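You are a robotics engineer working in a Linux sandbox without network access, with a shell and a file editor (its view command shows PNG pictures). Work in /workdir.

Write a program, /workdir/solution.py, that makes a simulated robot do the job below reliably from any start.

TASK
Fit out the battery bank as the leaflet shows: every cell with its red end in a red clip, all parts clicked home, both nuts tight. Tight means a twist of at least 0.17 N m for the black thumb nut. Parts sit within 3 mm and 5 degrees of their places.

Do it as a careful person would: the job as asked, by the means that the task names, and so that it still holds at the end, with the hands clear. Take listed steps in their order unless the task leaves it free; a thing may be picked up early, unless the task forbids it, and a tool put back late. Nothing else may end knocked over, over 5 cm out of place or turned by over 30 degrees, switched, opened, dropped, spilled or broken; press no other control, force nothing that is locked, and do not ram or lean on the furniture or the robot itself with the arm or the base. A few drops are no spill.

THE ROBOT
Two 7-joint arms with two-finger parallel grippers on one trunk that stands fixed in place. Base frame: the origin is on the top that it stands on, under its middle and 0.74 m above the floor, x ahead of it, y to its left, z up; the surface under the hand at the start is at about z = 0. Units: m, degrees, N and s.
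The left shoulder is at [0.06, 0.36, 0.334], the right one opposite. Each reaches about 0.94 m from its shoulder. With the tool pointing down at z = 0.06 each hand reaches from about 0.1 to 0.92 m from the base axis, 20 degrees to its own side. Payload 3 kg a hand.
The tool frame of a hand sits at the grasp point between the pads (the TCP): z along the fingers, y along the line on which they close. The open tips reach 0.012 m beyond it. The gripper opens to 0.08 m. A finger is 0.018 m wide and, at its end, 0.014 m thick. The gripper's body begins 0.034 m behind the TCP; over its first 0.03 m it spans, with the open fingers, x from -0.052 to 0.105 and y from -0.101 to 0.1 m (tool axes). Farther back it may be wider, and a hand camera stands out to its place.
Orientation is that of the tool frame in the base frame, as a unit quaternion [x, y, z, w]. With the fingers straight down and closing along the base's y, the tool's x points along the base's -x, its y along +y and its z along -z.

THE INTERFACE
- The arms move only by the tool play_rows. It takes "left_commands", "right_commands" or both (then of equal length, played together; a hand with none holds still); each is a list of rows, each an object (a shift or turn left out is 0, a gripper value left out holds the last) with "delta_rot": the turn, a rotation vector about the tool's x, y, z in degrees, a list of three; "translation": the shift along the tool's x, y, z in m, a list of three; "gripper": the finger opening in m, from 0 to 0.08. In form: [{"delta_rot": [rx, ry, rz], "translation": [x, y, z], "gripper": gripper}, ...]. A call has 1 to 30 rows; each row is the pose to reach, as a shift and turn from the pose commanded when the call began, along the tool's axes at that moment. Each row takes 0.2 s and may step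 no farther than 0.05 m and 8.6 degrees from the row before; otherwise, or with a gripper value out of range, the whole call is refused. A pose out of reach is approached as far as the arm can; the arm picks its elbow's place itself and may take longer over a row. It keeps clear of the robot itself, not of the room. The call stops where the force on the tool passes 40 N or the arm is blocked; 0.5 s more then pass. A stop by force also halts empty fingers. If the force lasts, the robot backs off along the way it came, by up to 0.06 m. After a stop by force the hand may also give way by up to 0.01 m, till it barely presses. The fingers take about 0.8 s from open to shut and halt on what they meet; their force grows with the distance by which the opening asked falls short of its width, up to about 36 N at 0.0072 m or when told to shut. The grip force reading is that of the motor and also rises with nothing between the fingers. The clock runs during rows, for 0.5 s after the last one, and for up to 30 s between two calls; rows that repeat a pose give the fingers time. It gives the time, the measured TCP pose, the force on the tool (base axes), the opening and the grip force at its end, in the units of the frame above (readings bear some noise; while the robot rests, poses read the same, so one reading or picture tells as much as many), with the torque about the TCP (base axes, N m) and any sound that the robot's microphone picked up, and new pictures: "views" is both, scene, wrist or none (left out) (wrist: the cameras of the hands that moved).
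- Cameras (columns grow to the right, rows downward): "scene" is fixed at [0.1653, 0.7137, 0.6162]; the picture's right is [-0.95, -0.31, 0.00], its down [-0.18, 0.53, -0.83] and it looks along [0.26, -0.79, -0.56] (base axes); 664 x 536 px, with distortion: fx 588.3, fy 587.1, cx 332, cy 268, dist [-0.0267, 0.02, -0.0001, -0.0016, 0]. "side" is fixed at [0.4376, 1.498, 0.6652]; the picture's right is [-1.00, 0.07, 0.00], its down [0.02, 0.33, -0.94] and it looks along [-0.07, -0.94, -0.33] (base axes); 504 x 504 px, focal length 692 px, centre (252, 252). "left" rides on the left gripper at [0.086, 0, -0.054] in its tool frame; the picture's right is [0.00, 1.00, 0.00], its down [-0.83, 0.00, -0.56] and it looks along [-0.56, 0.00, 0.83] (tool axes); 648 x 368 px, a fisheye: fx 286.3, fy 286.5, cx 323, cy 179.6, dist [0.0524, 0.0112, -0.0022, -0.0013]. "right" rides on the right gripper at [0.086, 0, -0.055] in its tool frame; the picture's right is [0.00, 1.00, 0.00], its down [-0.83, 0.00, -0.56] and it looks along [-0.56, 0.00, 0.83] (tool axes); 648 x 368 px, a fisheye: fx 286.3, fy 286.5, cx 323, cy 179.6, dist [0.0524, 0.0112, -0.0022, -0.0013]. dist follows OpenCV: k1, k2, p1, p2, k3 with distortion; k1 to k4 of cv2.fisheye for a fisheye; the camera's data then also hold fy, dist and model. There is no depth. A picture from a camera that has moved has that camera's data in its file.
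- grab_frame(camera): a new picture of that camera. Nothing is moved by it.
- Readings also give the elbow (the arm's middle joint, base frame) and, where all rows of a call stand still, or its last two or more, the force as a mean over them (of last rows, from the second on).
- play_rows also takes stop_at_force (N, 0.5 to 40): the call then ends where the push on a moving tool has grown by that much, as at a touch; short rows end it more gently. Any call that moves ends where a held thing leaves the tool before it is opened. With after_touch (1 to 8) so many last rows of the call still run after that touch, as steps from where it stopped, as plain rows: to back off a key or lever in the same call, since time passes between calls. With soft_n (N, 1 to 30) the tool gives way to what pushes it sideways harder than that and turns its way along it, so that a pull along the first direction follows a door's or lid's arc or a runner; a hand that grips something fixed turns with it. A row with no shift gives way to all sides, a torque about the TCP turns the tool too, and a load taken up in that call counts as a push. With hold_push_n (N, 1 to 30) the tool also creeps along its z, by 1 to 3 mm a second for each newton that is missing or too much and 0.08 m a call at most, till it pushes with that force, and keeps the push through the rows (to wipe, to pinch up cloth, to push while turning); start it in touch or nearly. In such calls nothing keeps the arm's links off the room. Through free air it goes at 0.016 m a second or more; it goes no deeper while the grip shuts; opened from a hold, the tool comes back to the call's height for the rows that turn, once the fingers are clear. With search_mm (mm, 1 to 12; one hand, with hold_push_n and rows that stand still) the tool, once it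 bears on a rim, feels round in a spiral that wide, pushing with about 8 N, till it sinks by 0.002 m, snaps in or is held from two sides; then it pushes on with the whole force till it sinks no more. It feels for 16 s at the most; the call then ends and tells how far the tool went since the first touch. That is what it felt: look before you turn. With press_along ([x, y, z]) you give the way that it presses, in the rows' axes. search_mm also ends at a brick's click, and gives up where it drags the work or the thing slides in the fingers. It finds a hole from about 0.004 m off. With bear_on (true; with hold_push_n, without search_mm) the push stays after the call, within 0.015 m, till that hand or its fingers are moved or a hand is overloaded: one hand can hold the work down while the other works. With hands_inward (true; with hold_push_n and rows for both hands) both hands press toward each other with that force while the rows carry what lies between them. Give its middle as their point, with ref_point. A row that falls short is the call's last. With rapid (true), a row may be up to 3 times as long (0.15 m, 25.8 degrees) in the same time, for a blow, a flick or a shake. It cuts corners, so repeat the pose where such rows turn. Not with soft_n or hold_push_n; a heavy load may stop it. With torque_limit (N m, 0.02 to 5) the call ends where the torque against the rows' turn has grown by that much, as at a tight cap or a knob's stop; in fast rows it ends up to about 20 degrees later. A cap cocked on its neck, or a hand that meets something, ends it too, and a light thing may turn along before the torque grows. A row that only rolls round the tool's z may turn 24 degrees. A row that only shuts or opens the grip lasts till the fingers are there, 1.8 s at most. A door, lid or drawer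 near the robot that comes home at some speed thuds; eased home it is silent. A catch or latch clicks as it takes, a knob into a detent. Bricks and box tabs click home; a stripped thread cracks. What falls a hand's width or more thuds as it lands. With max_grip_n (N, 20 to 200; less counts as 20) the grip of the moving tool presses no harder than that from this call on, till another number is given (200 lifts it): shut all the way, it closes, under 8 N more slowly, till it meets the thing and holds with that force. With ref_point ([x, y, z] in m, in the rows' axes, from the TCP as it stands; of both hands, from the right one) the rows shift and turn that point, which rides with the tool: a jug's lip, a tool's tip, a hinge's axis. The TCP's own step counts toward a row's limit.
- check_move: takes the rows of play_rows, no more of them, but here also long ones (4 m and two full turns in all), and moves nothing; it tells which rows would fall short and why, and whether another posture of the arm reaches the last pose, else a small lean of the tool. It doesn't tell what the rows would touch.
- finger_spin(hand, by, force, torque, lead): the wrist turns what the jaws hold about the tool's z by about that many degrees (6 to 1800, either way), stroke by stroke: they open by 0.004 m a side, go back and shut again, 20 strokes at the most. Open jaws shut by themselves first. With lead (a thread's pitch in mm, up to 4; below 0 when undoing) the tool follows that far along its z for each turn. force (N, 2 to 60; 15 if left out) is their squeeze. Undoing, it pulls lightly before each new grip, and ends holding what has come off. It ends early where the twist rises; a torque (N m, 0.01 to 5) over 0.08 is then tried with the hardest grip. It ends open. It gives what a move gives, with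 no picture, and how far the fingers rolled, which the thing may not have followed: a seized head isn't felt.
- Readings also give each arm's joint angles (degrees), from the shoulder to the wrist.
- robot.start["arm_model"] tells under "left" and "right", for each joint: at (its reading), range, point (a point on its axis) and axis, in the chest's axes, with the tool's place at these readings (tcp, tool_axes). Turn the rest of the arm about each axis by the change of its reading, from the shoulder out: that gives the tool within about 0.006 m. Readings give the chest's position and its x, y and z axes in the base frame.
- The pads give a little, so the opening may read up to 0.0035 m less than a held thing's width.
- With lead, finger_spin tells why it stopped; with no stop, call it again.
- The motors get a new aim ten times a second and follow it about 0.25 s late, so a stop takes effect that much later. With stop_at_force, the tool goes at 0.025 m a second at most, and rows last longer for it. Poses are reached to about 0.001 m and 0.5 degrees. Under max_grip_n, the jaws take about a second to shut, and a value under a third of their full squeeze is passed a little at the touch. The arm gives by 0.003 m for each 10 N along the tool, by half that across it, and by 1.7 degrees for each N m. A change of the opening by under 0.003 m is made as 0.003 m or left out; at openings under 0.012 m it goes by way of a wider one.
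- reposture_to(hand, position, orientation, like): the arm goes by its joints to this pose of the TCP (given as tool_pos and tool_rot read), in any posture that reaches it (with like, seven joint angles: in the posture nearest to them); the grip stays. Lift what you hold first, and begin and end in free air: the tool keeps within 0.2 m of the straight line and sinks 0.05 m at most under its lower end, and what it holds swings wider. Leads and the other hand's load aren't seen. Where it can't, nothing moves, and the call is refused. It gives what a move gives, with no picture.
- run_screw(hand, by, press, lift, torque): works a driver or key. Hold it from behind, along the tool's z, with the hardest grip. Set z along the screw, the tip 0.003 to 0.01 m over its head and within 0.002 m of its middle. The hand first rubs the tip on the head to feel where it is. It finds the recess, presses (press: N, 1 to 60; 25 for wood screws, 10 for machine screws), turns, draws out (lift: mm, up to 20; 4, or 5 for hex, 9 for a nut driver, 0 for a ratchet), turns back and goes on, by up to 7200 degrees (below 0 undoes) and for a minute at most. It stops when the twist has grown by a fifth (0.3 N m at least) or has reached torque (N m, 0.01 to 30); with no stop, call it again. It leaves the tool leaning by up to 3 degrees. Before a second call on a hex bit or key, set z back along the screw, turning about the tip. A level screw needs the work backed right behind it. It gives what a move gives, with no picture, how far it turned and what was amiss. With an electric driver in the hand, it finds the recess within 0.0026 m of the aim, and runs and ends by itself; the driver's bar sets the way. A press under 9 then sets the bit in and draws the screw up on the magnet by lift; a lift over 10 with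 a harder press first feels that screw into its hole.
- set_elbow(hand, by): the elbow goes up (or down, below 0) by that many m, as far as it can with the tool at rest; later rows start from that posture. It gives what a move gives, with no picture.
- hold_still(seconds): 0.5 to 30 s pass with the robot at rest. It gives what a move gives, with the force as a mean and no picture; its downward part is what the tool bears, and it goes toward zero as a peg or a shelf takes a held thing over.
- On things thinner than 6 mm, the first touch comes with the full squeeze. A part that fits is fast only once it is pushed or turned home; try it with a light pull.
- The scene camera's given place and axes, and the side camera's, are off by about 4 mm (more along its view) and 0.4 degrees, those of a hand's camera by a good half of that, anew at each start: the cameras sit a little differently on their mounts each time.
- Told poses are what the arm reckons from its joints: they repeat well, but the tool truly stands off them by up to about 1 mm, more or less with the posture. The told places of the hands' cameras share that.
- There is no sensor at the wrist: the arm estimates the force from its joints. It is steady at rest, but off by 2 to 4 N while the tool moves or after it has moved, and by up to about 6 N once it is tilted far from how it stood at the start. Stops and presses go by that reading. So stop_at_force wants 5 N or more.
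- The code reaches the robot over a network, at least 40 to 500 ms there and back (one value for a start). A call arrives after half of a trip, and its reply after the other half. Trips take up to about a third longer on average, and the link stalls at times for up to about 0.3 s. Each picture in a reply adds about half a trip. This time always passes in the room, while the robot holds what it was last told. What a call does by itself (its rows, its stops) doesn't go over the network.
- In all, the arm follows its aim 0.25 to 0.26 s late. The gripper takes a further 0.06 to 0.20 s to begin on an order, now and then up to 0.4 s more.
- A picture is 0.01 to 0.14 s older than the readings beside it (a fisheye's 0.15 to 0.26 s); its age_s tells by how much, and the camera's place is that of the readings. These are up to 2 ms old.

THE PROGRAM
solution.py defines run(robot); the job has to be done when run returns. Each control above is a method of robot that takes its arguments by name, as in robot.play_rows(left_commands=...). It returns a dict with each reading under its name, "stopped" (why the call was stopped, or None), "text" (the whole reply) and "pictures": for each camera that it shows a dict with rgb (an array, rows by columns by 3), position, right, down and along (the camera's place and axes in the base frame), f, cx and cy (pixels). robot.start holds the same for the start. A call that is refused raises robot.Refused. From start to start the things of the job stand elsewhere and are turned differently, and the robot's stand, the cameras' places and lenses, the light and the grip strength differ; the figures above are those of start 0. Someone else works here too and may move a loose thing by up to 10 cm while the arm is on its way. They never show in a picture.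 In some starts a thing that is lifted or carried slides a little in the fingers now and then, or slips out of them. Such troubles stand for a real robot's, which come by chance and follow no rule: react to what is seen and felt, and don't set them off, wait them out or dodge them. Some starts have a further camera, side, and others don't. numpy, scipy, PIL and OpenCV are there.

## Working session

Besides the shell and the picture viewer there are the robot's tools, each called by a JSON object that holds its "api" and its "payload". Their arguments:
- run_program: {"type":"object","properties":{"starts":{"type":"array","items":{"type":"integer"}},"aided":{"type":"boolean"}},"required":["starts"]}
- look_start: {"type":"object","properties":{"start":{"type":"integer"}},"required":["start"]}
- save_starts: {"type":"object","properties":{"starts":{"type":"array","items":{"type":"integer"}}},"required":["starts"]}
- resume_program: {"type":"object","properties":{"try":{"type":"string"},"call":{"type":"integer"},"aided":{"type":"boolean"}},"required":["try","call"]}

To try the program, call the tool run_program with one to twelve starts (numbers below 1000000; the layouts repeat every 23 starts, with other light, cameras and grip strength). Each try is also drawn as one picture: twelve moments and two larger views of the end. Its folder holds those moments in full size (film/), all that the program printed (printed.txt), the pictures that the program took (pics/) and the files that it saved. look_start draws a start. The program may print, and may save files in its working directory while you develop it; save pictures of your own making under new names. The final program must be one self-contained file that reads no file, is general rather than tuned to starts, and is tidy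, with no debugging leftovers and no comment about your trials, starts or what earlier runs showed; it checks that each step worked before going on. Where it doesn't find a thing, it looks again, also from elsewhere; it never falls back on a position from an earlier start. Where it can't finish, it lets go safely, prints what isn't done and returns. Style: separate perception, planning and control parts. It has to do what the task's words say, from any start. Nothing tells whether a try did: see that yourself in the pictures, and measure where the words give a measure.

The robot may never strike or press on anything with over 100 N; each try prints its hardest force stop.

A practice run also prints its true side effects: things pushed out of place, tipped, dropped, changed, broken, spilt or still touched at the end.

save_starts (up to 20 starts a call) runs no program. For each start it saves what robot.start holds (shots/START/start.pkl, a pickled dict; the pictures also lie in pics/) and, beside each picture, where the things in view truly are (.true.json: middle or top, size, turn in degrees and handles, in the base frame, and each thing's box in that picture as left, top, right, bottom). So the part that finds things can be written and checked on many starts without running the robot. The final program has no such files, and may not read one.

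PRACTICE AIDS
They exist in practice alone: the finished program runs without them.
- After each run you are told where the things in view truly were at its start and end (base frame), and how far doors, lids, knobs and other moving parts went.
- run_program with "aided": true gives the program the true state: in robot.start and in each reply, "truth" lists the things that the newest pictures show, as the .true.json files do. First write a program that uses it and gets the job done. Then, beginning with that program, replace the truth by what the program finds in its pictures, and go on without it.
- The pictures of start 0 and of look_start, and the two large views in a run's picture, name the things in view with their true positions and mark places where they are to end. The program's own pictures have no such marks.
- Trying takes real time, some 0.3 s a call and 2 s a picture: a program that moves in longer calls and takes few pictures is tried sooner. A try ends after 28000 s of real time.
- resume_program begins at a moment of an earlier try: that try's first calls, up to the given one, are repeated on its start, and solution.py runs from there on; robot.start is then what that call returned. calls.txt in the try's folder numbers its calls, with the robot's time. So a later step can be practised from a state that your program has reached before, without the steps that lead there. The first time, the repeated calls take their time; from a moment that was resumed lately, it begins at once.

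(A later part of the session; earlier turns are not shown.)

```bash
cd /workdir; cat src/36_poses.py; cat dev/probe.py; cat dev/pb.sh dev/head.py dev/lg.sh
```

```text
# ======================================================================================
# Perception: how a part lies
# ======================================================================================

CUBE_TURNS = np.array([frame(rotation=R) for R in Rotation.create_group("O").as_matrix()])
# How far the colours that the shade takes away can be trusted on upright faces.
SIDES = {"white": 0.25, "black": 0.6, "metal": 0.3}
# How far a part may lie from where it was grasped, in the tool's axes (m and radians).
HELD_SPREAD = np.array([0.0016, 0.0012, 0.0016, 0.006, 0.06, 0.006])
# How far off its reckoned place a camera may be (m).
SLACK = 0.0006


def sketch_merit(kind, views, spot):
    """A function of many frames at the part's middle: the area (mm2) of its colours that it covers, less that of others."""
    layers = []
    for view, solid in itertools.product(views, kind.sketch):
        distance, colour = np.linalg.norm(view.eye - spot), solid.colour or kind.colour
        image = evidence(view, colour) * telling(view, colour, distance - 0.008)
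        scale = np.float32((distance / view.focal[0] / MM) ** 2 / len(views))
        layers.append((view, np.cumsum(image, 1) * scale, solid, SIDES.get(colour, 1.0)))
    return lambda frames: sum(covered(view, sums, solid, frames, sides) for view, sums, solid, sides in layers)


def colour_fit(view, kind, pose):
    """The area (mm2) of the part that this view shows in the right colours less that in others, and the area in sight."""
    points, normals, areas, owners = kind.shape.skin
    eye = apply(inv(pose), view.eye)
    facing = (unit(eye - points) * normals).sum(1)
    chosen = np.flatnonzero(facing > 0.1)
    chosen = chosen[~kind.shape.hides(points[chosen] + normals[chosen] * 2e-5, eye).any(1)]
    pixels = view.project(apply(pose, points[chosen]))
    depth, tone = view.backdrop()
    column, row = np.clip(pixels, 0, [view.width - 1, view.height - 1]).round().astype(int).T
    free = view.inside(pixels) & (depth[row, column] > np.linalg.norm(points[chosen] - eye, axis=1) - 0.004)
    weights, upward = (areas * facing)[chosen] * free, normals[chosen] @ pose[2, :3]
    total = 0.0
    for index, solid in enumerate(kind.shape.solids):
        own, colour = owners[chosen] == index, solid.colour or kind.colour
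        if own.any():
            trust = np.clip(SIDES.get(colour, 1) + 1.5 * upward[own], SIDES.get(colour, 1), 1)
            votes = (-view.sample(pixels[own], evidence(view, kind.colour)) if colour == "other"
                     else view.sample(pixels[own], evidence(view, colour)))
            alike = tone[row[own], column[own]] & TONES.get(colour, TONES[kind.colour]) > 0
            total += weights[own] @ np.where(votes > 0, votes * ~alike, votes * trust)
    return total, weights.sum()


def likelihood(kind, views, pose):
    """How well a pose explains the pictures, in mm2 of colour or their worth in edges."""
    return (sum(colour_fit(view, kind, pose)[0] for view in views) + 3 * support(views, kind.shape, pose).sum()) / len(views)


def lookalikes(kind, pose):
    """The poses at which the part's body fills the same room, one for each way that its pins and print may lie."""
    found = []
    for T in CUBE_TURNS:
        T = frame(kind.middle) @ T @ frame(-kind.middle)
        if (np.abs(np.abs(T[:3, :3]) @ kind.size - kind.size).max() < 0.003
                and not any(np.abs(other @ kind.twins - T).max((1, 2)).min() < 1e-6 for other in found)):
            found.append(T)
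    return pose @ np.array(found)


def turned_apart(kind, a, b):
    """The degrees between two poses of a part, less any turn that leaves it the same."""
    traces = np.einsum("nij,ij->n", (a @ kind.twins)[:, :3, :3], b[:3, :3])
    return np.degrees(np.arccos(np.clip((traces.max() - 1) / 2, -1, 1)))


def on_bench(kind, pose, spread=0.0005):
    """A prior for refine: a part that comes near the bench rests on it."""
    grounded = kind.shape.lowest(pose) < 0.003
    return lambda other: np.array([kind.shape.lowest(other) / spread * grounded])


def polished(kind, views, pose, prior):
    """The pose of a part with due regard for the cameras' small errors, and its likelihood."""
    pose, seen = refine(views, kind.shape, pose, (4, 3, 2, 1.5, 1.5), prior, slack=SLACK)
    return pose, np.mean([likelihood(kind, [view], each) for view, each in zip(views, seen)])


def lying_flat(kind, views, pose, floors):
    """The polished pose and likelihood of a part if it lies still on one face; None if it is tilted off all of them."""
    downs = kind.shape.rests @ pose[:3, :3].T
    down, spot = downs[downs[:, 2].argmin()], apply(pose, kind.middle)
    if down[2] > -np.cos(np.radians(16)):
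        return None
    flat = frame(spot) @ turn(np.cross(down, -EZ), np.degrees(np.arccos(min(-down[2], 1)))) @ frame(-spot) @ pose
    sight = np.mean([view.eye - spot for view in views], 0)
    for _ in range(2):
        rise = ground_under(apply(flat, kind.middle), floors) - kind.shape.lowest(flat)
        flat = moved(flat, sight / sight[2] * rise)

    def prior(other):
        return np.r_[apply(other - flat, kind.middle)[2] / 0.0001, (other[:3, :3] @ flat[2, :3])[:2] / 0.001]

    return polished(kind, views, flat, prior)


def rough_poses(kind, views, spot, level, random, count):
    """Where the part's body may be near a spot: the best pose with each of its axes upright, and leaning ones."""
    merit = sketch_merit(kind, views, spot)
    corners = np.concatenate([solid.corners for solid in kind.sketch])

    def plausible(frames):
        lowest = (frames[:, 2, :3] @ corners.T).min(1) + frames[:, 2, 3]
        return merit(frames) - 6e4 * np.maximum(-lowest, 0) - 2e3 * np.maximum(lowest - level - 0.011, 0)

    poses = []
    for axis in range(4):
        frames = np.array([turn(EZ, yaw) for yaw in random.uniform(0, 360, count)])
        if axis < 3:
            frames = frames @ random.choice(CUBE_TURNS[np.abs(CUBE_TURNS[:, 2, axis]) > 0.5], count)
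        else:
            frames[:, :3, :3] = Rotation.random(count, random).as_matrix()
        frames[:, :2, 3] = spot[:2] + random.normal(size=(count, 2)) * 0.005
        frames[:, 2, 3] = random.choice([0, level, level, level + 0.01, 0.017], count) - (frames[:, 2, :3] @ corners.T).min(1)
        frames = frames[np.argsort(-plausible(frames))[:count // 25]]
        frames, merits = climb(plausible, frames, random, 12, 0.004, 18, EZ if axis < 3 else None)
        poses.append((merits[0], frames[0]))
    pivot = frame(kind.sketch[0].middle)
    frames = np.array([pose @ flip for _, pose in poses for flip in (np.eye(4), pivot @ turn(EZ, 180) @ inv(pivot))[:len(kind.sketch)]])
    frames, merits = climb(plausible, frames, random, 14, 0.003, 12)
    poses += list(zip(merits, frames))[:2]
    best = max(value for value, _ in poses)
    return [pose @ frame(-kind.middle) for value, pose in poses if value >= best - 0.35 * abs(best)]


def fit_part(kind, views, spot, level, random, thorough, guesses=()):
    """Poses of a part that lies near a spot where the ground has this level, with their likelihoods, best first."""
    def ranked(poses):
        heights = np.array([kind.shape.lowest(pose) / MM for pose in poses])
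        values = ([likelihood(kind, views, pose) for pose in poses]
                  - 40 * np.maximum(-1.5 - heights, 0) - 12 * np.clip(heights - level / MM - 2, 0, 5))
        return [(values[k], poses[k]) for k in np.argsort(-values)]

    def settled(pose):
        return refine(views, kind.shape, pose, (4, 3, 2, 1.5, 1.5), on_bench(kind, pose))[0]

    bodies = []
    for pose in rough_poses(kind, views, spot, level, random, 150 if thorough else 75):
        if thorough and kind is not LINK:
            pose = refine(views, kind.shape, pose, (4, 3, 2), tags=["body"])[0]
        if kind is COVER:
            pose = aimed(apply(pose, kind.middle), EZ, pose[:3, 1]) @ frame(-kind.middle)
            pose[2, 3] = max(pose[2, 3], 0)
        if all(turned_apart(kind, other, pose) > 7 or np.linalg.norm(apply(other - pose, kind.middle)) > 0.003
               for body in bodies for other in body):
            bodies.append(lookalikes(kind, pose))
    poses = np.concatenate(bodies)
    heights = np.array([kind.shape.lowest(pose) for pose in poses])
    found = ranked(poses[heights >= min(heights.max(), -0.006)])
    if thorough:
        found = ranked([settled(pose) for pose in [pose for _, pose in found[:7]] + list(guesses)])
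        for _ in range(2):
            middle = frame(kind.middle)
            jolts = [middle @ twist(jolt) @ inv(middle) for jolt in random.normal(size=(4, 6)) * ([0.0012] * 3 + [0.08] * 3)]
            found = sorted(found + ranked([settled(found[0][1] @ jolt) for jolt in jolts]), key=lambda fit: -fit[0])
    return found


def agreement(view, shape, pose):
    """How well a picture bears out a shape's edges at this pose, from -1 to 1."""
    votes = support([view], shape, pose)
    return votes.sum() / (len(votes) + 10)


def fit_held(kind, view, tool, grasp, random):
    """The pose of a part that may have slid and turned between the pads, and the picture's agreement with it."""
    def slide(pose):
        return untwist(inv(tool) @ pose @ grasp) / HELD_SPREAD

    def settled(pose):
        leeway = np.array([1, 0, 1, 0, 1, 0]) * max(np.linalg.norm(slide(pose)[::2]) / 3 - 1, 0) + 1
        pose, (seen,) = refine([view], kind.shape, pose, (5, 4, 3, 2, 1.5, 1.5), lambda other: slide(other) / leeway, slack=0.0002)
        colour = colour_fit(view, kind, seen)[0] * (kind.colour in HUES)
        return support([view], kind.shape, seen).sum() + colour / 6 - 2 * np.minimum(slide(pose) ** 2, 9).sum(), pose, seen

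    best = settled(tool @ inv(grasp))
    for count, scale in enumerate((1.2, 1.2, 0.6, 3.5, 3.5, 2.5, 2.5, 1.2, 0.6)):
        if count == 3 and agreement(view, kind.shape, best[2]) > 0.55:
            break
        jolts = random.normal(size=(5, 6)) * HELD_SPREAD * scale
        best = max([best] + [settled(tool @ twist(jolt) @ inv(tool) @ best[1]) for jolt in jolts], key=lambda fit: fit[0])
    return best[1], agreement(view, kind.shape, best[2])


def fit_shifted(view, shape, pose, spread):
    """The pose of a shape that is turned as thought, but may be shifted by this spread (m, base axes); and the agreement."""
    def prior(other):
        return np.r_[(other - pose)[:3, 3] / spread, untwist(inv(pose) @ other)[3:] / 0.004]

    found, (seen,) = refine([view], shape, pose, (4, 3, 2, 1.5, 1.5), prior, slack=0.0001)
    return found, agreement(view, shape, seen)


def socket_shift(view, shape, place, hiding):
    """How far off its reckoned place a picture shows a socket, past some boxes; nothing if it doesn't show it."""
    view = copy.copy(view)
    view.boxes = np.array(hiding + view.hands)
    seen, agreed = fit_shifted(view, shape, place, np.array([0.001, 0.001, 0.0005]))
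    return (seen - place)[:3, 3] * [1, 1, 0] * (agreed > 0.15)


def shows_in_place(view, kind, place):
    """Whether a picture shows a part in its place."""
    pose, (seen,) = refine([view], kind.shape, place, (4, 3, 2, 1.5), near_pose(place, [0.002] * 3 + [0.05] * 3), slack=SLACK)
    return (is_in_place(kind, pose, place) and agreement(view, kind.shape, seen) > 0.35
            and (kind.colour not in HUES or colour_fit(view, kind, seen)[0] > 0))


def is_in_place(kind, pose, place):
    return np.linalg.norm(apply(pose - place, kind.middle)) < 0.003 and turned_apart(kind, pose, place) < 9


# ---- practice tracer ----
import sys, traceback
np.set_printoptions(precision=1, suppress=True, linewidth=200)
_LOG=open('log.txt','w',buffering=1); _S=dict(n=0,t=0,truth=[],crew=None,pics=0); _REC=[]; _VIEWS={}
def log(*a): print(*a,file=_LOG)
def _B(p):
    b=_S['crew'].bench; return (apply(inv(b.board),p) if b else np.array(p))*1000
class _Proxy:
    def __init__(s,r): s.r=r; s.start=r.start; s.Refused=r.Refused
    def __getattr__(s,name):
        f=getattr(s.r,name)
        def g(**k):
            h=k.get('hand') or k.get('camera') or ('left' if 'left_commands' in k else 'right')
            try: r=f(**k)
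            except s.Refused as e:
                _S['n']+=1; log('  #%d REFUSED'%_S['n'],name,h,e,np.round(k.get('like',[]))); raise
            _S['n']+=1
            if name=='grab_frame': _S['truth']=r.get('truth',[]); _S['pics']+=1; return r
            _S['t']=r['time']
            if _S['t']>CAP: raise SystemError('time cap')
            o={a:b for a,b in k.items() if a in('stop_at_force','hold_push_n','search_mm','by')}
            rows=k.get(h+'_commands')
            if rows: o['n']=len(rows); o['d']=np.array(rows[-1]['translation'])*1000; 
            if rows and 'gripper' in rows[0]: o={'grip':round(rows[0]['gripper']*1000,1)}
            x={a:(b.split('): ')[-1][:70] if a=='stopped' else b) for a,b in r.items() if not a.startswith(('left','right','chest','stop' + 's so','stopped in')) and a not in('text','pictures','truth','time') and b}
            if name!='grab_frame' or x: log('  #%d %.0f'%(_S['n'],r['time']),name[:4],h[0],o or '','p',_B(r[h+'_tool_pos']),'f',np.array(r[h+'_ft_force']),'w %.1f'%(r[h+'_width']*1000),np.round(r[h+'_joint angles']).astype(int) if name[:4] in('repo','fing') or _S.get('step') in (7,8) else '',x or '')
            return r
        return g
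def _wrap(owner,name,after):
    f=owner[name] if isinstance(owner,dict) else getattr(owner,name)
    def g(*a,**k):
        t=time.process_time(); r=f(*a,**k); after(r,time.process_time()-t,*a); return r
    if isinstance(owner,dict): owner[name]=g
    else: setattr(owner,name,g)
_NAMES={'cell':'battery cell','cover':'cell cover','nut':'black thumb nut'}
def _err(kind,pose):
    lo=np.min([s.low for s in kind.shape.solids],0); hi=np.max([s.high for s in kind.shape.solids],0); c=apply(pose,(lo+hi)/2)
    m=[t for t in _S['truth'] if t['name']==_NAMES.get(kind.name,kind.name)]
    if not m: return ''
    t=min(m,key=lambda t:np.linalg.norm(c-t['centre']))
    return 'err %s tilt %.0f/%d'%((c-t['centre'])*1000,np.degrees(np.arccos(np.clip(pose[2,2],-1,1))),t['tilt'])
def _tw(T): return untwist(T)*[1000,1000,1000,57.3,57.3,57.3]
def _look(v,t,crew,arm):
    _S['view']=v; v.call=_S['n']; _VIEWS[v.call]=v_meta=dict(hand=v.hand,pose=v.pose,told=None,hands=np.float32(v.hands),balls=np.float32(v.balls),boxes=np.float32(v.boxes),tones=v.tones,tool=arm.pose,truth=_S['truth'])
_wrap(Crew,'look',_look)
def _insp(r,t,f,thing):
    log('inspect',thing.kind.name,_B(thing.spot),'->',r and '%s %s cr %.2f lead %.0f flat %d %s'%(r.kind.name,_B(r.spot),r.credence,r.lead,r.flat,_err(r.kind,r.pose)),'%.1fs'%t,'view',max(_VIEWS))
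_wrap(Finder,'inspect',_insp)
def _ident(r,t,b,colour,spot,views,thorough,*a):
    if thorough: _REC.append(('identify',colour,spot,[v.call for v in views],r and (r.kind.name,r.pose)))
_wrap(Bench,'identify',_ident)
def _held(r,t,kind,view,tool,grasp,rnd):
    r,q=r; _REC.append(('held',kind.name,view.call,tool,grasp,r)); log('held',kind.name,'view',view.call,_tw(inv(tool)@r@grasp),'q %.2f'%q,_err(kind,r),'%.1fs'%t)
_wrap(globals(),'fit_held',_held)
def _sock(r,t,view,shape,place,hiding): log('socket',r*1000)
_wrap(globals(),'socket_shift',_sock)
def _shifted(r,t,view,shape,pose,spread):
    kind=next((k for k,_ in STEPS if k.shape is shape),None)
    if kind: _REC.append(('last',kind.name,view.call,pose,r[0])); log('last look',kind.name,'view',view.call,(r[0]-pose)[:3,3]*1000,'q %.2f'%r[1],_err(kind,r[0]))
_wrap(globals(),'fit_shifted',_shifted)
def _plan(r,t,p,starts,*a):
    log('plan',p.kind.name,len(starts),r[0] and [(h.hand[0],round(h.width*1000),h.opening and round(h.opening*1000),h.tool is not None and round(float(lean_of(h.tool)))) for h in r[0]],'%.1fs'%t)
_wrap(Planner,'plan',_plan)
def _drag(r,t,p,thing,*a): log('drag',r and (r[0].hand,lean_of(r[0].tool).round(),r[0].opening,r[0].path[-1].round(),r[1]*1000),'%.1fs'%t)
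_wrap(globals(),'drag_of',_drag)
def _anew(r,t,*a):
    if not r: log('taking anew: none')
_wrap(Planner,'taking_anew',_anew)
_SEEN={}
def _inpl(r,t,view,kind,place):
    if view.call in _SEEN: return
    _SEEN[view.call]=r; pose,(seen,)=refine([view],kind.shape,place,(4,3,2,1.5),near_pose(place,[0.002]*3+[0.05]*3),slack=SLACK)
    _REC.append(('seen',kind.name,view.call,place,pose)); log('confirm',kind.name,'view',view.call,r,_tw(inv(place)@pose),'q %.2f'%agreement(view,kind.shape,seen),_err(kind,place))
_wrap(globals(),'shows_in_place',_inpl)
def _state(tag):
    c=_S['crew']; b=c.bench
    _REC.append(('state',tag,_S['n'],dict(board=b.board,leaflet=b.leaflet,cal={h:(np.eye(4),np.zeros(3),a.mount) for h,a in c.arms.items()},joints={h:a.joints for h,a in c.arms.items()},
        loose=[(t.kind.name,t.pose,t.credence,t.inspected) for t in b.loose],seated=[(t.kind.name,t.pose) for t in b.seated])))
    pickle.dump((_VIEWS,_REC),open('rec.pkl','wb'))
def _bear(r,t,f):
    log('bearings',f.bench.board[:3,3]*1000,'%.0fs'%t,[(x.kind.name,tuple(_B(x.spot).round().astype(int).tolist()),round(float(x.credence),1)) for x in f.bench.loose])
_wrap(Finder,'take_bearings',_bear)
_init=Crew.__init__
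def _ci(s,r): _S['crew']=s; _init(s,r)
Crew.__init__=_ci
_see=Fitter.see_through; _OUT=[]
def _st(f):
    k=_S['step']=_S.get('step',-1)+1
    if k not in DO: return
    log('=== step',k,f.kind.name,'call',_S['n'],'t %.0f'%_S['t']); _state(k); t0=_S['t']
    try: _see(f)
    except Exception as e:
        if not GO_ON or isinstance(e,SystemError): raise
        if not isinstance(e,(Trouble,Impasse)): traceback.print_exc(limit=-2,file=sys.stdout); log(traceback.format_exc())
        print(e); _OUT.append('%d:FAIL'%k)
        for a in f.crew.arms.values():
            if a.part: a.grip(0.06); a.part=a.hold=None
    else: _OUT.append('%d:%.0f'%(k,_S['t']-t0))
Fitter.see_through=_st
_rec=Fitter.recover
def _rc(f,e): log('TROUBLE',e,'' if isinstance(e,Trouble) else ''.join(traceback.format_exception(e))); _state('trouble'); _rec(f,e)
Fitter.recover=_rc
_run=run
def run(robot):
    try: _run(_Proxy(robot))
    except Exception: traceback.print_exc(limit=-3,file=sys.stdout); log(traceback.format_exc())
    if _S['crew'].bench: _state('end')
    print(' '.join(_OUT),'| t %.0f pics %d cpu %.0f'%(_S['t'],_S['pics'],time.process_time()))
#!/bin/bash
# pb.sh "DO-expression" GO_ON : practice build with tracer
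cd /workdir; (cat dev/head.py src/[1-8]*.py; echo; echo "DO=list(${1:-range(18)}); GO_ON=${2:-0}; CAP=${CAP:-2400}"; cat dev/probe.py $3) > solution.py; python -m pyflakes solution.py 2>/dev/null | head; python -c "import solution"
import numpy as np, cv2, itertools, pickle, time
from scipy.ndimage import gaussian_filter1d
from scipy.optimize import least_squares
from scipy.spatial import ConvexHull, KDTree
from scipy.spatial.transform import Rotation
import functools
import copy
import collections
import contextlib
#!/bin/bash
# lg.sh RUN STEP [lines] [skip] : compact log of a step
awk "/=== step $2 /{f=1} /=== step $(($2+1)) /{f=0} f" /workdir/runs/$1/log.txt | grep -v " repo .*\] *$" | sed -e "s/'stop_at_force'/saf/; s/the force on the tool changed by as much as was asked[^']*/F/; s/array(//; s/'//g; s/  */ /g; s/\[ /[/g" | cut -c1-170 | tail -n +${4:-1} | head -${3:-50}
```

```bash
cd /workdir/dev; cat ed.py; cat z26.py; cat feas.py; cat rv.py; sed -n 1,60p ../src/38_bench.py
```

```text
def sub(f,a,b,n=1):
    f='/workdir/src/'+f if '/' not in f else f
    s=open(f).read(); assert s.count(a)>=1,(f,a[:60]); assert n==0 or s.count(a)==n,(f,a[:60],s.count(a)); open(f,'w').write(s.replace(a,b))
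def between(f,a,b,new):
    f='/workdir/src/'+f if '/' not in f else f
    s=open(f).read(); assert s.count(a)==1,(f,a,s.count(a)); i=s.index(a); j=s.index(b,i+1) if b else len(s); open(f,'w').write(s[:i]+new+s[j:])
from rv import *
from ld import _M
np.set_printoptions(precision=0,suppress=True,linewidth=200)
R=Run('026_start48'); st=R.state(702); b=R.bench(702); J=st['joints']; print(J)
held=[r for r in R.rec if r[0]=='last' and r[2]==698][0]; pose=held[-1]; k=KINDS['green fuse']
Tr=_M['right'].tool(J['right']); load=loaded(k,inv(pose)@Tr,0.0083)
boxes=b.obstacles()+[box_mm(b.board,*WORK_AREA,(0,TALLEST_PART))]
sp=Space(_M['left'],boxes).beside(_M['right'],J['right'],load); own=hand_boxes(0.04); q=J['left']
print('room',sp.link_room(q[None],own)*1000,sp.hand_room(_M['left'].tool(q)[None],own)*1000)
goal=np.r_[READY[:6],np.clip(q[6],-45,45)]; print('goal',sp.room(goal[None],own)*1000)
line=np.linspace(q,goal,30); print(sp.link_room(line,own)*1000); print(sp.hand_room(_M['left'].forward(line)[0],own)*1000)
for room in (0.018,0.011,0.006):
  for seed in range(3):
    t0=time.time(); r=Router(sp,own,q,goal,room,np.random.default_rng(seed)); h=r.route(); print(room,h and len(h),round(time.time()-t0,1),r.end_room*1000)
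from ld import *
def world(i):
    B=pickle.load(open(f'cal/{i}.pkl','rb'))[0]; bench=make_bench(i,B); P=pickle.load(open(f'cal/q{i}.pkl','rb'))
    for n,T in P.items(): bench.loose.append(Thing(KINDS[n],T))
    S=pickle.load(open(f'cal/s{i}.pkl','rb'))
    for t in data(i)['truth']:
        k=KINDS[t['name']]; c=np.array(t['centre']); a=np.radians(t['yaw']); d=np.array([np.cos(a),np.sin(a),0])
        if k is COVER: bench.loose.append(Thing(k,aimed(c*[1,1,0],EZ,d)))
        if k is CELL:
            c[2]=0.0176 if c[2]>0.015 else 0.0106
            m=[T for n,T,cr in S if n=='cell' and np.linalg.norm(T[:3,3]-c)<0.012]
            if m and m[0][:3,1]@d>0: d=-d
            bench.loose.append(Thing(k,aimed(c,EZ,-d+(0 if not m or abs(m[0][2,1])<0.1 else EZ*m[0][2,1]))))
    for n,T,cr in S:
        if n=='nut' and cr>0.5: bench.loose.append(Thing(NUT,frame(apply(T,NUT.middle)*[1,1,0])))
    return bench
def rest(P,holds,meet):
    s=holds[0].hand[0]; lean=lean_of(holds[0].tool)
    for _ in range(4):
        if not meet: return s+'%d/%d'%(lean,lean_of(holds[-1].tool))
        s+=holds[1].hand[0]; P.misses.clear(); holds,meet=P.plan([Hold(holds[1].hand,holds[1].grasp,holds[1].width)],True)
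        if not holds: break
    return s+'BAD'
def study(i,only=None):
    bench=world(i); out=[]; base=_M['right'].shoulder
    for n,(kind,pl) in enumerate(STEPS):
        if only and n not in only: bench.loose=[x for x in bench.loose if x is not next((l for l in bench.loose if l.kind is kind),None)]; bench.seated.append(Thing(kind,bench.board@shift(*np.array(pl)*MM))); continue
        place=bench.board@shift(*np.array(pl)*MM); p0=place; place=reachable_pose(_M,bench.obstacles(),kind,place); out+=['LEAN']*(place is not p0); mine=[l for l in bench.loose if l.kind is kind]
        t0=time.time(); res='NONE'; l=None
        for l in mine:
            P=Planner(_M,bench.obstacles(l),{h:READY for h in HANDS},kind,place)
            pk=P.picks(l.pose); holds,meet=P.plan(pk)
            if holds: res=rest(P,holds,meet); break
        else:
          if mine:
            res='<%d'%(np.linalg.norm((l.spot-base)[:2])*1000)
            for _ in range(4):
                P=Planner(_M,bench.obstacles(l),{h:READY for h in HANDS},kind,place); rnd=np.random.default_rng(_)
                if not any(map(P.reached_seats,HANDS)): res+=' NOSEAT'; break
                h=next(filter(P.reaches,P.picks(l.pose)),None); d=rest_for(P,h,bench.board,rnd) if h else drag_of(P,l,rnd)
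                if not d: res+=' XXX(p%d @%s)'%(len(pk),(apply(inv(bench.board),l.spot)[:2]*1000).round().astype(int)); break
                if h: l.pose=d.tool@inv(d.grasp); res+=' stage%s'%(apply(inv(bench.board),l.spot)[:2]*1000).round().astype(int)
                else: d,st=d; l.pose=moved(l.pose,st); res+=' %s%d%s:%d'%(d.hand[0],lean_of(d.tool).round(),'o' if d.opening else '',np.linalg.norm(st)*1000)
                P=Planner(_M,bench.obstacles(l),{h:READY for h in HANDS},kind,place); holds,meet=P.plan(P.picks(l.pose))
                if holds: res+=' '+rest(P,holds,meet); break
            else: res+=' XXX'
            res+='>'
        bench.loose=[x for x in bench.loose if x is not l]; bench.seated.append(Thing(kind,place))
        if res[0]=='<' or res=='NONE' or len(res.rstrip('0123456789/'))>3 or time.time()-t0>12: out.append('%s:%s%s'%(kind.name[:2]+kind.name.split()[-1][:1],res,'[%.0f]'%(time.time()-t0) if time.time()-t0>5 else ''))
    print(i,' '.join(out),flush=True)
from ld import _M
if __name__=='__main__':
    for i in map(int,sys.argv[1:]): study(i)
from ld import *
from ld import _M
import json,os
exec(open('/workdir/dev/vis.py').read())
class Run:
    def __init__(s,name):
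        s.dir=glob.glob(f'/workdir/runs/{name}')[0]; s.meta,s.rec=pickle.load(open(s.dir+'/rec.pkl','rb'))
        files=sorted(f for f in os.listdir(s.dir+'/pics') if f.endswith('.png') and not f.startswith('000_'))
        s.files=dict(zip(sorted(s.meta),sorted(files,key=lambda f:int(f.split('_')[0]))))
    def view(s,n):
        m=s.meta[n]; f=s.dir+'/pics/'+s.files[n]; p=json.load(open(f[:-4]+'.json')); p['rgb']=cv2.imread(f)[:,:,::-1]
        V=View(p,m['hand']); assert np.abs(V.pose-m['pose'])[:3,3].max()<9e-3,(n,f)
        V.pose=m['pose']; V.hands=list(np.float64(m['hands'])); V.balls=np.float64(m['balls']); V.boxes=np.float64(m['boxes']); V.tones=m['tones']; V.tool=m['tool']; V.truth=m['truth']; V.call=n
        return V
    def state(s,call):
        return [r[3] for r in s.rec if r[0]=='state' and r[2]<=call][-1]
    def bench(s,call):
        st=s.state(call); b=Bench(st['board'],POLE+foot_boxes(_M['left'])+foot_boxes(_M['right'])); b.leaflet=st['leaflet']
        b.loose=[Thing(KINDS[n],T,c,0,i) for n,T,c,i in st['loose']]; b.seated=[Thing(KINDS[n],T) for n,T in st['seated']]; return b


# ======================================================================================
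# Perception: what is where on the bench
# ======================================================================================

class Thing:
    """One part, loose or in its place.

    Its lead is how much likelier its pose is than any quite different one; flat tells that it lies on level ground,
    and awkward that no way was found to take it as it lies.
    """

    def __init__(self, kind, pose, credence=1.0, lead=0.0, inspected=False):
        self.kind, self.pose, self.credence, self.lead, self.inspected = kind, pose, credence, lead, inspected
        self.flat = self.awkward = False

    @property
    def spot(self):
        return apply(self.pose, self.kind.middle)

    def boxes(self, tags=None):
        return self.kind.shape.boxes(self.pose, tags)


def credence(kind, views, pose):
    """How surely the pictures show such a part there: about 1 where they do, 0 or less where they don't."""
    return likelihood(kind, views, pose) / (np.mean([colour_fit(view, kind, pose)[1] for view in views]) + 100)


def shows(view, thing):
    """False if this picture would have to show the thing about where it is thought to be, and doesn't."""
    pose = refine([view], thing.kind.shape, thing.pose, (6, 4, 3), near_pose(thing.pose, [0.003] * 3 + [0.1] * 3))[0]
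    fit, area = colour_fit(view, thing.kind, pose)
    return area < 200 or fit > 0 or credence(thing.kind, [view], pose) > 0.1


class Bench:
    """The board, the leaflet and the parts, with a map of the colours that the pictures showed round the board."""

    GRID = 0.003
    HEIGHT = 0.011
    KEPT_VIEWS = 16

    def __init__(self, board, robot_feet):
        self.board, self.leaflet, self.feet = board, None, list(robot_feet)
        self.loose, self.seated, self.views, self.changes = [], [], [], []
        self.random = np.random.default_rng(2)
        xs, ys = (np.arange(low, high, self.GRID / MM) * MM for low, high in WORK_AREA)
        self.grid = apply(board, np.stack(np.broadcast_arrays(xs[:, None], ys[None, :], 0), -1))
        self.level_map()
        self.map = {kind.colour: np.zeros(self.grid.shape[:2], np.float32) for kind, _ in STEPS}
        self.known = {colour: np.zeros_like(plan) for colour, plan in self.map.items()}
        self.interest = np.ones(self.grid.shape[:2])

    def floors(self):
        """The upright boxes that a part may lie on."""
        return np.array(BOARD.boxes(self.board, ["plate", "socket"]) + FITTINGS.boxes(self.board, ["rack", "stand"])
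                        + [b for thing in self.seated for b in thing.boxes(["body", "clear"])])
```

```bash
cd /workdir; sed -n 60,214p src/38_bench.py; cat src/32_fit.py
```

```text
    def level_map(self):
        self.grid[..., 2] = ground_under(self.grid, self.floors()) + self.HEIGHT

    def add_seated(self, thing):
        self.seated.append(thing)
        self.level_map()
        for colour in thing.kind.colours & set(self.map):
            self.map[colour][self.around(thing.spot, 0.07)] = 0

    def scenery(self):
        """The boxes of all that is known and not loose, and their tones."""
        groups = [(BOARD.boxes(self.board, ["plate", "socket", "post"]), GREY), (FITTINGS.boxes(self.board), WOODEN),
                  (BOARD.boxes(self.board, ["clip"]), GREY | TONES["red"]), (self.feet, GREY),
                  (surroundings(self.board, self.leaflet)[:-1 if self.leaflet is None else None], MOTLEY)]
        groups += [(thing.boxes(["body"]), GREY | sum(TONES[colour] for colour in thing.kind.colours)) for thing in self.seated]
        return [b for boxes, _ in groups for b in boxes], [tone for boxes, tone in groups for _ in boxes]

    def obstacles(self, *without):
        """The boxes that hands have to keep clear of."""
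        return (BOARD.boxes(self.board) + FITTINGS.boxes(self.board) + surroundings(self.board, self.leaflet)
                + [b for thing in self.loose + self.seated if thing not in without for b in thing.boxes()])

    def furnish(self, view):
        """Tells a view which known things are before it."""
        boxes, tones = self.scenery()
        view.boxes, view.tones = np.array(boxes + view.hands), np.array(tones + [GREY] * len(view.hands))
        view.cache.pop(("backdrop",), None)

    def spot_leaflet(self, views):
        self.leaflet = None
        for view in views:
            self.furnish(view)
        self.leaflet = find_leaflet(views, self.board, self.random)

    def take_in(self, view):
        """Lays a picture over the map; the nearer and steeper its look, the more it counts."""
        self.furnish(view)
        sight = view.eye - self.grid
        distance = np.linalg.norm(sight, axis=-1).astype(np.float32)
        pixels = view.project(self.grid).astype(np.float32)
        worth = np.minimum((0.25 / distance) ** 2 * (sight[..., 2] / distance) ** 2, 1) * view.inside(pixels)
        depth, tone = (cv2.remap(image, pixels, None, cv2.INTER_NEAREST) for image in view.backdrop())
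        for colour, plan in self.map.items():
            weight = worth * (depth > distance - 0.012) * (tone & TONES[colour] == 0)
            shown = np.maximum(cv2.remap(evidence(view, colour), pixels, None, cv2.INTER_LINEAR), 0 if colour in HUES else -0.5)
            plan += (shown - plan) * weight / (weight + self.known[colour] + 1e-6)
            self.known[colour] = np.minimum(self.known[colour] + weight, 1.2)
        view.number = self.views[-1].number + 1 if self.views else 0
        self.views = self.views[1 - self.KEPT_VIEWS:] + [view]
        for older in self.views[:-4]:
            older.cache = {key: kept for key, kept in older.cache.items() if key[0] == "backdrop"}

    def around(self, spot, radius):
        return np.linalg.norm(self.grid[..., :2] - spot[:2], axis=-1) < radius

    def forget(self, spot, radius):
        """Things may have changed round a spot: the pictures so far no longer tell of it."""
        self.changes.append((self.views[-1].number, spot, radius))
        for colour in self.map:
            self.known[colour][self.around(spot, radius)] = 0
        self.interest[self.around(spot, radius)] = 1

    def views_of(self, spot, count=3):
        """The best pictures of a spot since things last changed there."""
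        since = max((number for number, centre, radius in self.changes if np.linalg.norm((centre - spot)[:2]) < radius), default=-1)
        ring = spot + np.array([(0, 0, 0), (1, 1, 0), (1, -1, 0), (-1, 1, 0), (-1, -1, 0)]) * 0.012 + EZ * 0.008
        rated = [(view.sees(ring).mean() ** 2 * unit(view.eye - spot)[2] / np.linalg.norm(view.eye - spot), view)
                 for view in self.views if view.number > since]
        rated.sort(key=lambda pair: -pair[0])
        return [view for worth, view in rated[:count] if worth > 0.25 * rated[0][0]]

    def identify(self, colour, spot, views, thorough, known=None):
        """The likeliest part of this colour at a spot, or None; a thing that is known to be there is tried first."""
        placed_kinds = [thing.kind for thing in self.seated]
        kinds = {kind for kind, _ in STEPS
                 if kind.colour == colour and placed_kinds.count(kind) < sum(k is kind for k, _ in STEPS)}
        level = ground_under(spot, self.floors())
        fits = [(*fit, kind) for kind in sorted(kinds, key=lambda kind: kind.name) if views
                for fit in fit_part(kind, views, spot, level, self.random, thorough,
                                    [known.pose] if known and known.kind is kind else [])]
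        if not fits:
            return None
        best, pose, kind = max(fits, key=lambda fit: fit[0])
        rivals = [value for value, other, k in fits if k is not kind or turned_apart(kind, pose, other) > 20]
        thing = Thing(kind, pose, credence(kind, views, pose), best - max(rivals + [0]), thorough)
        if thing.credence <= 0.2:
            return None
        if thorough:
            self.bring_to_rest(thing, views)
        return thing

    def bring_to_rest(self, thing, views):
        """Lays a thing flat on the ground, unless the pictures show it propped up by something next to it."""
        thing.pose, free = polished(thing.kind, views, thing.pose, on_bench(thing.kind, thing.pose, 0.0002))
        pose, flat = lying_flat(thing.kind, views, thing.pose, self.floors()) or (None, -np.inf)
        if pose is not None:
            own, floor = np.array([thing.kind.shape.boxes(pose)]), thing.kind.shape.lowest(pose)
            others = self.obstacles(*[other for other in self.loose if np.linalg.norm(other.spot - thing.spot) < 0.012])
            props = np.array([b for b in others if b[3, 2] + np.abs(b[:3, 2]) @ b[4] > floor + 0.002])
            if free - flat < (0.07 if least_gaps(own, props)[0] < 0.003 else 0.3) * abs(free):
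                thing.pose, thing.flat = pose, True

    def review(self, thing, views):
        """Puts right what is known of a thing's neighbours, from close pictures of it."""
        own = np.array([thing.boxes()])
        for other in [other for other in self.loose if other is not thing]:
            seen = [view for view in views if view.sees(other.spot[None] + EZ * 0.008)[0]]
            if seen and least_gaps(own, np.array(other.boxes()), 0.05)[0] < 0.035:
                if other.inspected and shows(seen[-1], other):
                    continue
                self.loose.remove(other)
                other = self.identify(other.kind.colour, other.spot, seen, True, other)
                if other and not self.clashes(other):
                    self.loose.append(other)
        self.take_stock(region=self.around(thing.spot, thing.kind.radius + 0.06))

    def clashes(self, thing):
        """The known loose things that a new one would lie inside."""
        own = np.array([thing.boxes(["body"])])
        return [other for other in self.loose if least_gaps(own, np.array(other.boxes(["body"])), 0.0)[0] < -0.004]

    def take_stock(self, colours=None, region=True):
        """Adds the parts that the map shows and no known thing accounts for."""
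        for colour in colours or self.map:
            plan = np.maximum(self.map[colour], 0) * np.minimum(self.known[colour] / 0.05, 1) * region
            for thing in self.loose:
                if colour in thing.kind.colours:
                    plan[self.footprint(thing)] = 0
            for _ in range(10):
                blurred = cv2.GaussianBlur(plan.astype(np.float32), (0, 0), 0.005 / self.GRID)
                if blurred.max() < 0.22:
                    break
                spot = self.grid[np.unravel_index(blurred.argmax(), blurred.shape)]
                thing = self.identify(colour, spot, self.views_of(spot), False)
                plan[self.around(spot, 0.016)] = 0
                if thing and not self.clashes(thing):
                    self.loose.append(thing)
                    plan[self.footprint(thing)] = 0

    def footprint(self, thing):
        near = self.around(thing.spot, 0.06)
        near[near] = point_gaps(self.grid[near], np.array(thing.boxes(["body"]))).min(1) < 0.009
        return near

    def least_known(self, colour):
        """The middle of the patch that most wants another look, and how much it does (0 to 1)."""
        boxes, tones = self.scenery()
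        coarse = self.grid[::3, ::3]
        open_ground = point_gaps(coarse, np.array(boxes)[np.array(tones) & TONES[colour] > 0]).min(-1) > 0.012
        want = np.maximum(1 - self.known[colour] / 0.5, 0)[::3, ::3] * self.interest[::3, ::3] * open_ground
        want = cv2.GaussianBlur(want, (0, 0), 0.05 / (3 * self.GRID), borderType=cv2.BORDER_CONSTANT) * open_ground
        spot = coarse[np.unravel_index(want.argmax(), want.shape)]
        self.interest[self.around(spot, 0.09)] *= 0.4
        return spot, want.max()
# ======================================================================================
# Perception: fitting shapes to pictures
# ======================================================================================

def edge_samples(view, shape, pose, tags=None):
    """The shape's edges as this view should show them: index, point, pixel, pixel normal, is-outline."""
    index, points, outward, outline = shape.visible_edges(apply(inv(pose), view.eye))
    placed = apply(pose, points)
    keep = view.sees(placed) & (np.isin(shape.tags[index], tags) if tags else True)
    index, points, outward, outline, placed = (v[keep] for v in (index, points, outward, outline, placed))
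    pixels = view.project(placed)
    along = view.project(placed + shape.tangents[index] @ pose[:3, :3].T * 1e-4) - pixels
    normals = unit(along[:, ::-1] * [1, -1])
    out = view.project(placed + outward @ pose[:3, :3].T * 1e-4) - pixels
    normals[(normals * out).sum(1) < 0] *= -1
    return index, points, pixels, normals, outline


def edge_strength(view, pixels, normals, offsets):
    """How clear an edge runs across each normal at each offset, as a multiple of the picture's grain."""
    gx, gy, level = view.gradients()
    along = normals[:, ::-1] * [1, -1]
    spots = (pixels[:, None, None] + offsets[None, :, None, None] * normals[:, None, None]
             + np.array([-1.0, 0.0, 1.0])[None, None, :, None] * along[:, None, None])
    x, y = view.sample(spots, gx).mean(2), view.sample(spots, gy).mean(2)
    across = np.linalg.norm(x * normals[:, None, :1] + y * normals[:, None, 1:], axis=2)
    lengthwise = np.linalg.norm(x * along[:, None, :1] + y * along[:, None, 1:], axis=2)
    return np.maximum(across - 0.7 * lengthwise, 0) / view.sample(pixels, level)[:, None]


def nearest_edges(view, pixels, normals, reach):
    """The offset along each normal of the likeliest edge within reach, and its weight."""
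    offsets = np.arange(-reach - 0.5, reach + 0.6, 0.5)
    strength = edge_strength(view, pixels, normals, offsets)
    before, here, after = strength[:, :-2], strength[:, 1:-1], strength[:, 2:]
    merit = np.where((here >= before) & (here > after) & (here > 0.8),
                     np.log(here + 0.3) * 0.6 + 3 - (offsets[1:-1] / reach) ** 2, 0)
    rows, best = np.arange(len(pixels)), merit.argmax(1)
    a, b, c = before[rows, best], here[rows, best], after[rows, best]
    found = merit[rows, best] > 0
    return (offsets[1:-1][best] + np.where(found, 0.25 * (a - c) / (a - 2 * b + c - 1e-9), 0),
            np.where(found, np.clip(b / 2.5, 0, 1), 0))


def refine(views, shape, pose, reaches=(4, 3, 2, 1.5, 1.5), prior=None, tags=None, slack=None):
    """Moves the shape till its edges lie on those in the pictures.

    prior(pose) gives further residuals, in standard deviations. The slack tells how far off its place a
    camera may be (m); the shape may then also show a little nearer or farther, and its outline swollen
    or shrunk. Returns the pose, and the poses at which the pictures show the shape.
    """
    nudges = [twist(row) for row in np.eye(6) * 1e-5]
    middle, extent = shape.corners.mean(0), np.linalg.norm(np.ptp(shape.corners, axis=0))
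    sights = [middle - apply(inv(pose), view.eye) for view in views]
    spreads = np.concatenate([[0.004] * 3 + [0.2] * 3] + [[slack] * 3 + [0.0008 / extent, 0.25] for _ in views if slack])
    errors = np.zeros(len(spreads))
    own = [slice(6 + 5 * k, 11 + 5 * k) for k in range(len(views))]

    def as_seen(k):
        return pose @ frame(errors[own[k]][:3] + errors[own[k]][3] * sights[k]) if slack else pose

    for reach in reaches:
        rows, misses, weights = [np.zeros((0, len(errors)))], [np.zeros(0)], [np.zeros(0)]
        for k, view in enumerate(views):
            seen = as_seen(k)
            _, points, pixels, normals, outline = edge_samples(view, shape, seen, tags)
            if len(points):
                offsets, weight = nearest_edges(view, pixels, normals, reach)
                row = np.zeros((len(points), len(errors)))
                row[:, :6] = np.stack([((view.project(apply(seen @ nudge, points)) - pixels) * normals).sum(1)
                                       for nudge in nudges], 1) / 1e-5
                if slack:
                    row[:, own[k]] = np.c_[row[:, :3], row[:, :3] @ sights[k], outline]
                    offsets = offsets - outline * errors[own[k]][4]
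                rows.append(row)
                misses.append(offsets)
                weights.append(weight * np.where(outline, 1.0, 0.5))
        rows, misses, weights = np.concatenate(rows), np.concatenate(misses), np.concatenate(weights)
        known = prior(pose) if prior else np.zeros(0)
        slopes = np.zeros((len(known), len(errors)))
        if prior:
            slopes[:, :6] = np.stack([prior(pose @ nudge) - known for nudge in nudges], 1) / 1e-5
        step = np.zeros(len(errors))
        for _ in range(4):
            w = weights / (1 + ((misses - rows @ step) / (0.35 * reach)) ** 2) / (0.5 * reach) ** 2
            normal = rows.T @ (rows * w[:, None]) + slopes.T @ slopes + np.diag(spreads ** -2)
            step = np.linalg.solve(normal, rows.T @ (w * misses) - slopes.T @ known - errors / spreads ** 2)
        pose = pose @ twist(step)
        errors[6:] += step[6:]
    return pose, [as_seen(k) for k in range(len(views))]


def support(views, shape, pose, tags=None, outline_only=False):
    """For each edge sample in sight: from -1 (the picture shows no edge there) to 1 (it does)."""
    votes = [np.zeros(0)]
    for view in views:
        _, _, pixels, normals, outline = edge_samples(view, shape, pose, tags)
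        if len(pixels):
            strength = edge_strength(view, pixels, normals, np.array([-2.2, -0.7, 0.0, 0.7, 2.2]))
            peak, flank = strength[:, 1:4].max(1), strength[:, [0, 4]].max(1)
            vote = np.clip(np.log(np.maximum(peak - 0.5 * np.maximum(flank - peak, 0), 1e-3) / 1.2) * 1.5, -1, 1)
            votes.append(vote[outline] if outline_only else vote)
    return np.concatenate(votes)


def near_pose(expected, spread):
    """A prior: the pose lies within this spread (x, y, z, then turns, in its own axes) of another."""
    back = inv(expected)
    return lambda pose: untwist(back @ pose) / spread


def covered(view, sums, solid, poses, sides=1.0):
    """For many poses at once: the sum of an evidence map over the pixels that a convex solid covers.

    The map comes summed along its rows, so a face's sum is one along its edges. Upright faces count by sides.
    """
    turns = poses[:, :3, :3]
    eyes = np.einsum("nij,ni->nj", turns, view.eye - poses[:, :3, 3])
    facing = (eyes @ solid.normals.T > solid.offsets) * np.clip(sides + 1.5 * turns[:, 2] @ solid.normals.T, sides, 1)
    sense = facing[:, solid.edges[:, 2]] - facing[:, solid.edges[:, 3]]
    which, edge = np.nonzero(sense)
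    pixels = view.project(solid.corners @ turns.swapaxes(1, 2) + poses[:, None, :3, 3])
    a, b = pixels[which, solid.edges[edge, 0]], pixels[which, solid.edges[edge, 1]]
    steps = (np.arange(6)[None, :, None] + 0.5) / 6
    values = view.sample(a[:, None] + (b - a)[:, None] * steps - [0.5, 0], sums).mean(1)
    return np.bincount(which, values * (a - b)[:, 1] * sense[which, edge], len(poses))


def climb(merit, poses, random, rounds, step, swing, axis=None):
    """Random hill climbing from many poses at once; given an axis, they turn about it alone."""
    best = merit(poses)
    tries = 16
    for scale in np.geomspace(1, 0.12, rounds):
        moves = random.normal(size=(len(poses), tries, 6)) * scale * np.array([step] * 3 + [np.radians(swing)] * 3)
        moves *= random.random(moves.shape) < 0.6
        if axis is not None:
            moves[..., 3:] = moves[..., 3:4] * axis
        trials = np.repeat(poses[:, None], tries, 1)
        trials[..., :3, 3] += moves[..., :3]
        trials[..., :3, :3] = (Rotation.from_rotvec(moves[..., 3:].reshape(-1, 3)).as_matrix()
                               .reshape(len(poses), tries, 3, 3) @ trials[..., :3, :3])
        merits = merit(trials.reshape(-1, 4, 4)).reshape(len(poses), tries)
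        rows, top = np.arange(len(poses)), merits.argmax(1)
        better = merits[rows, top] > best
        poses = np.where(better[:, None, None], trials[rows, top], poses)
        best = np.maximum(best, merits[rows, top])
    order = np.argsort(-best)
    return poses[order], best[order]
```

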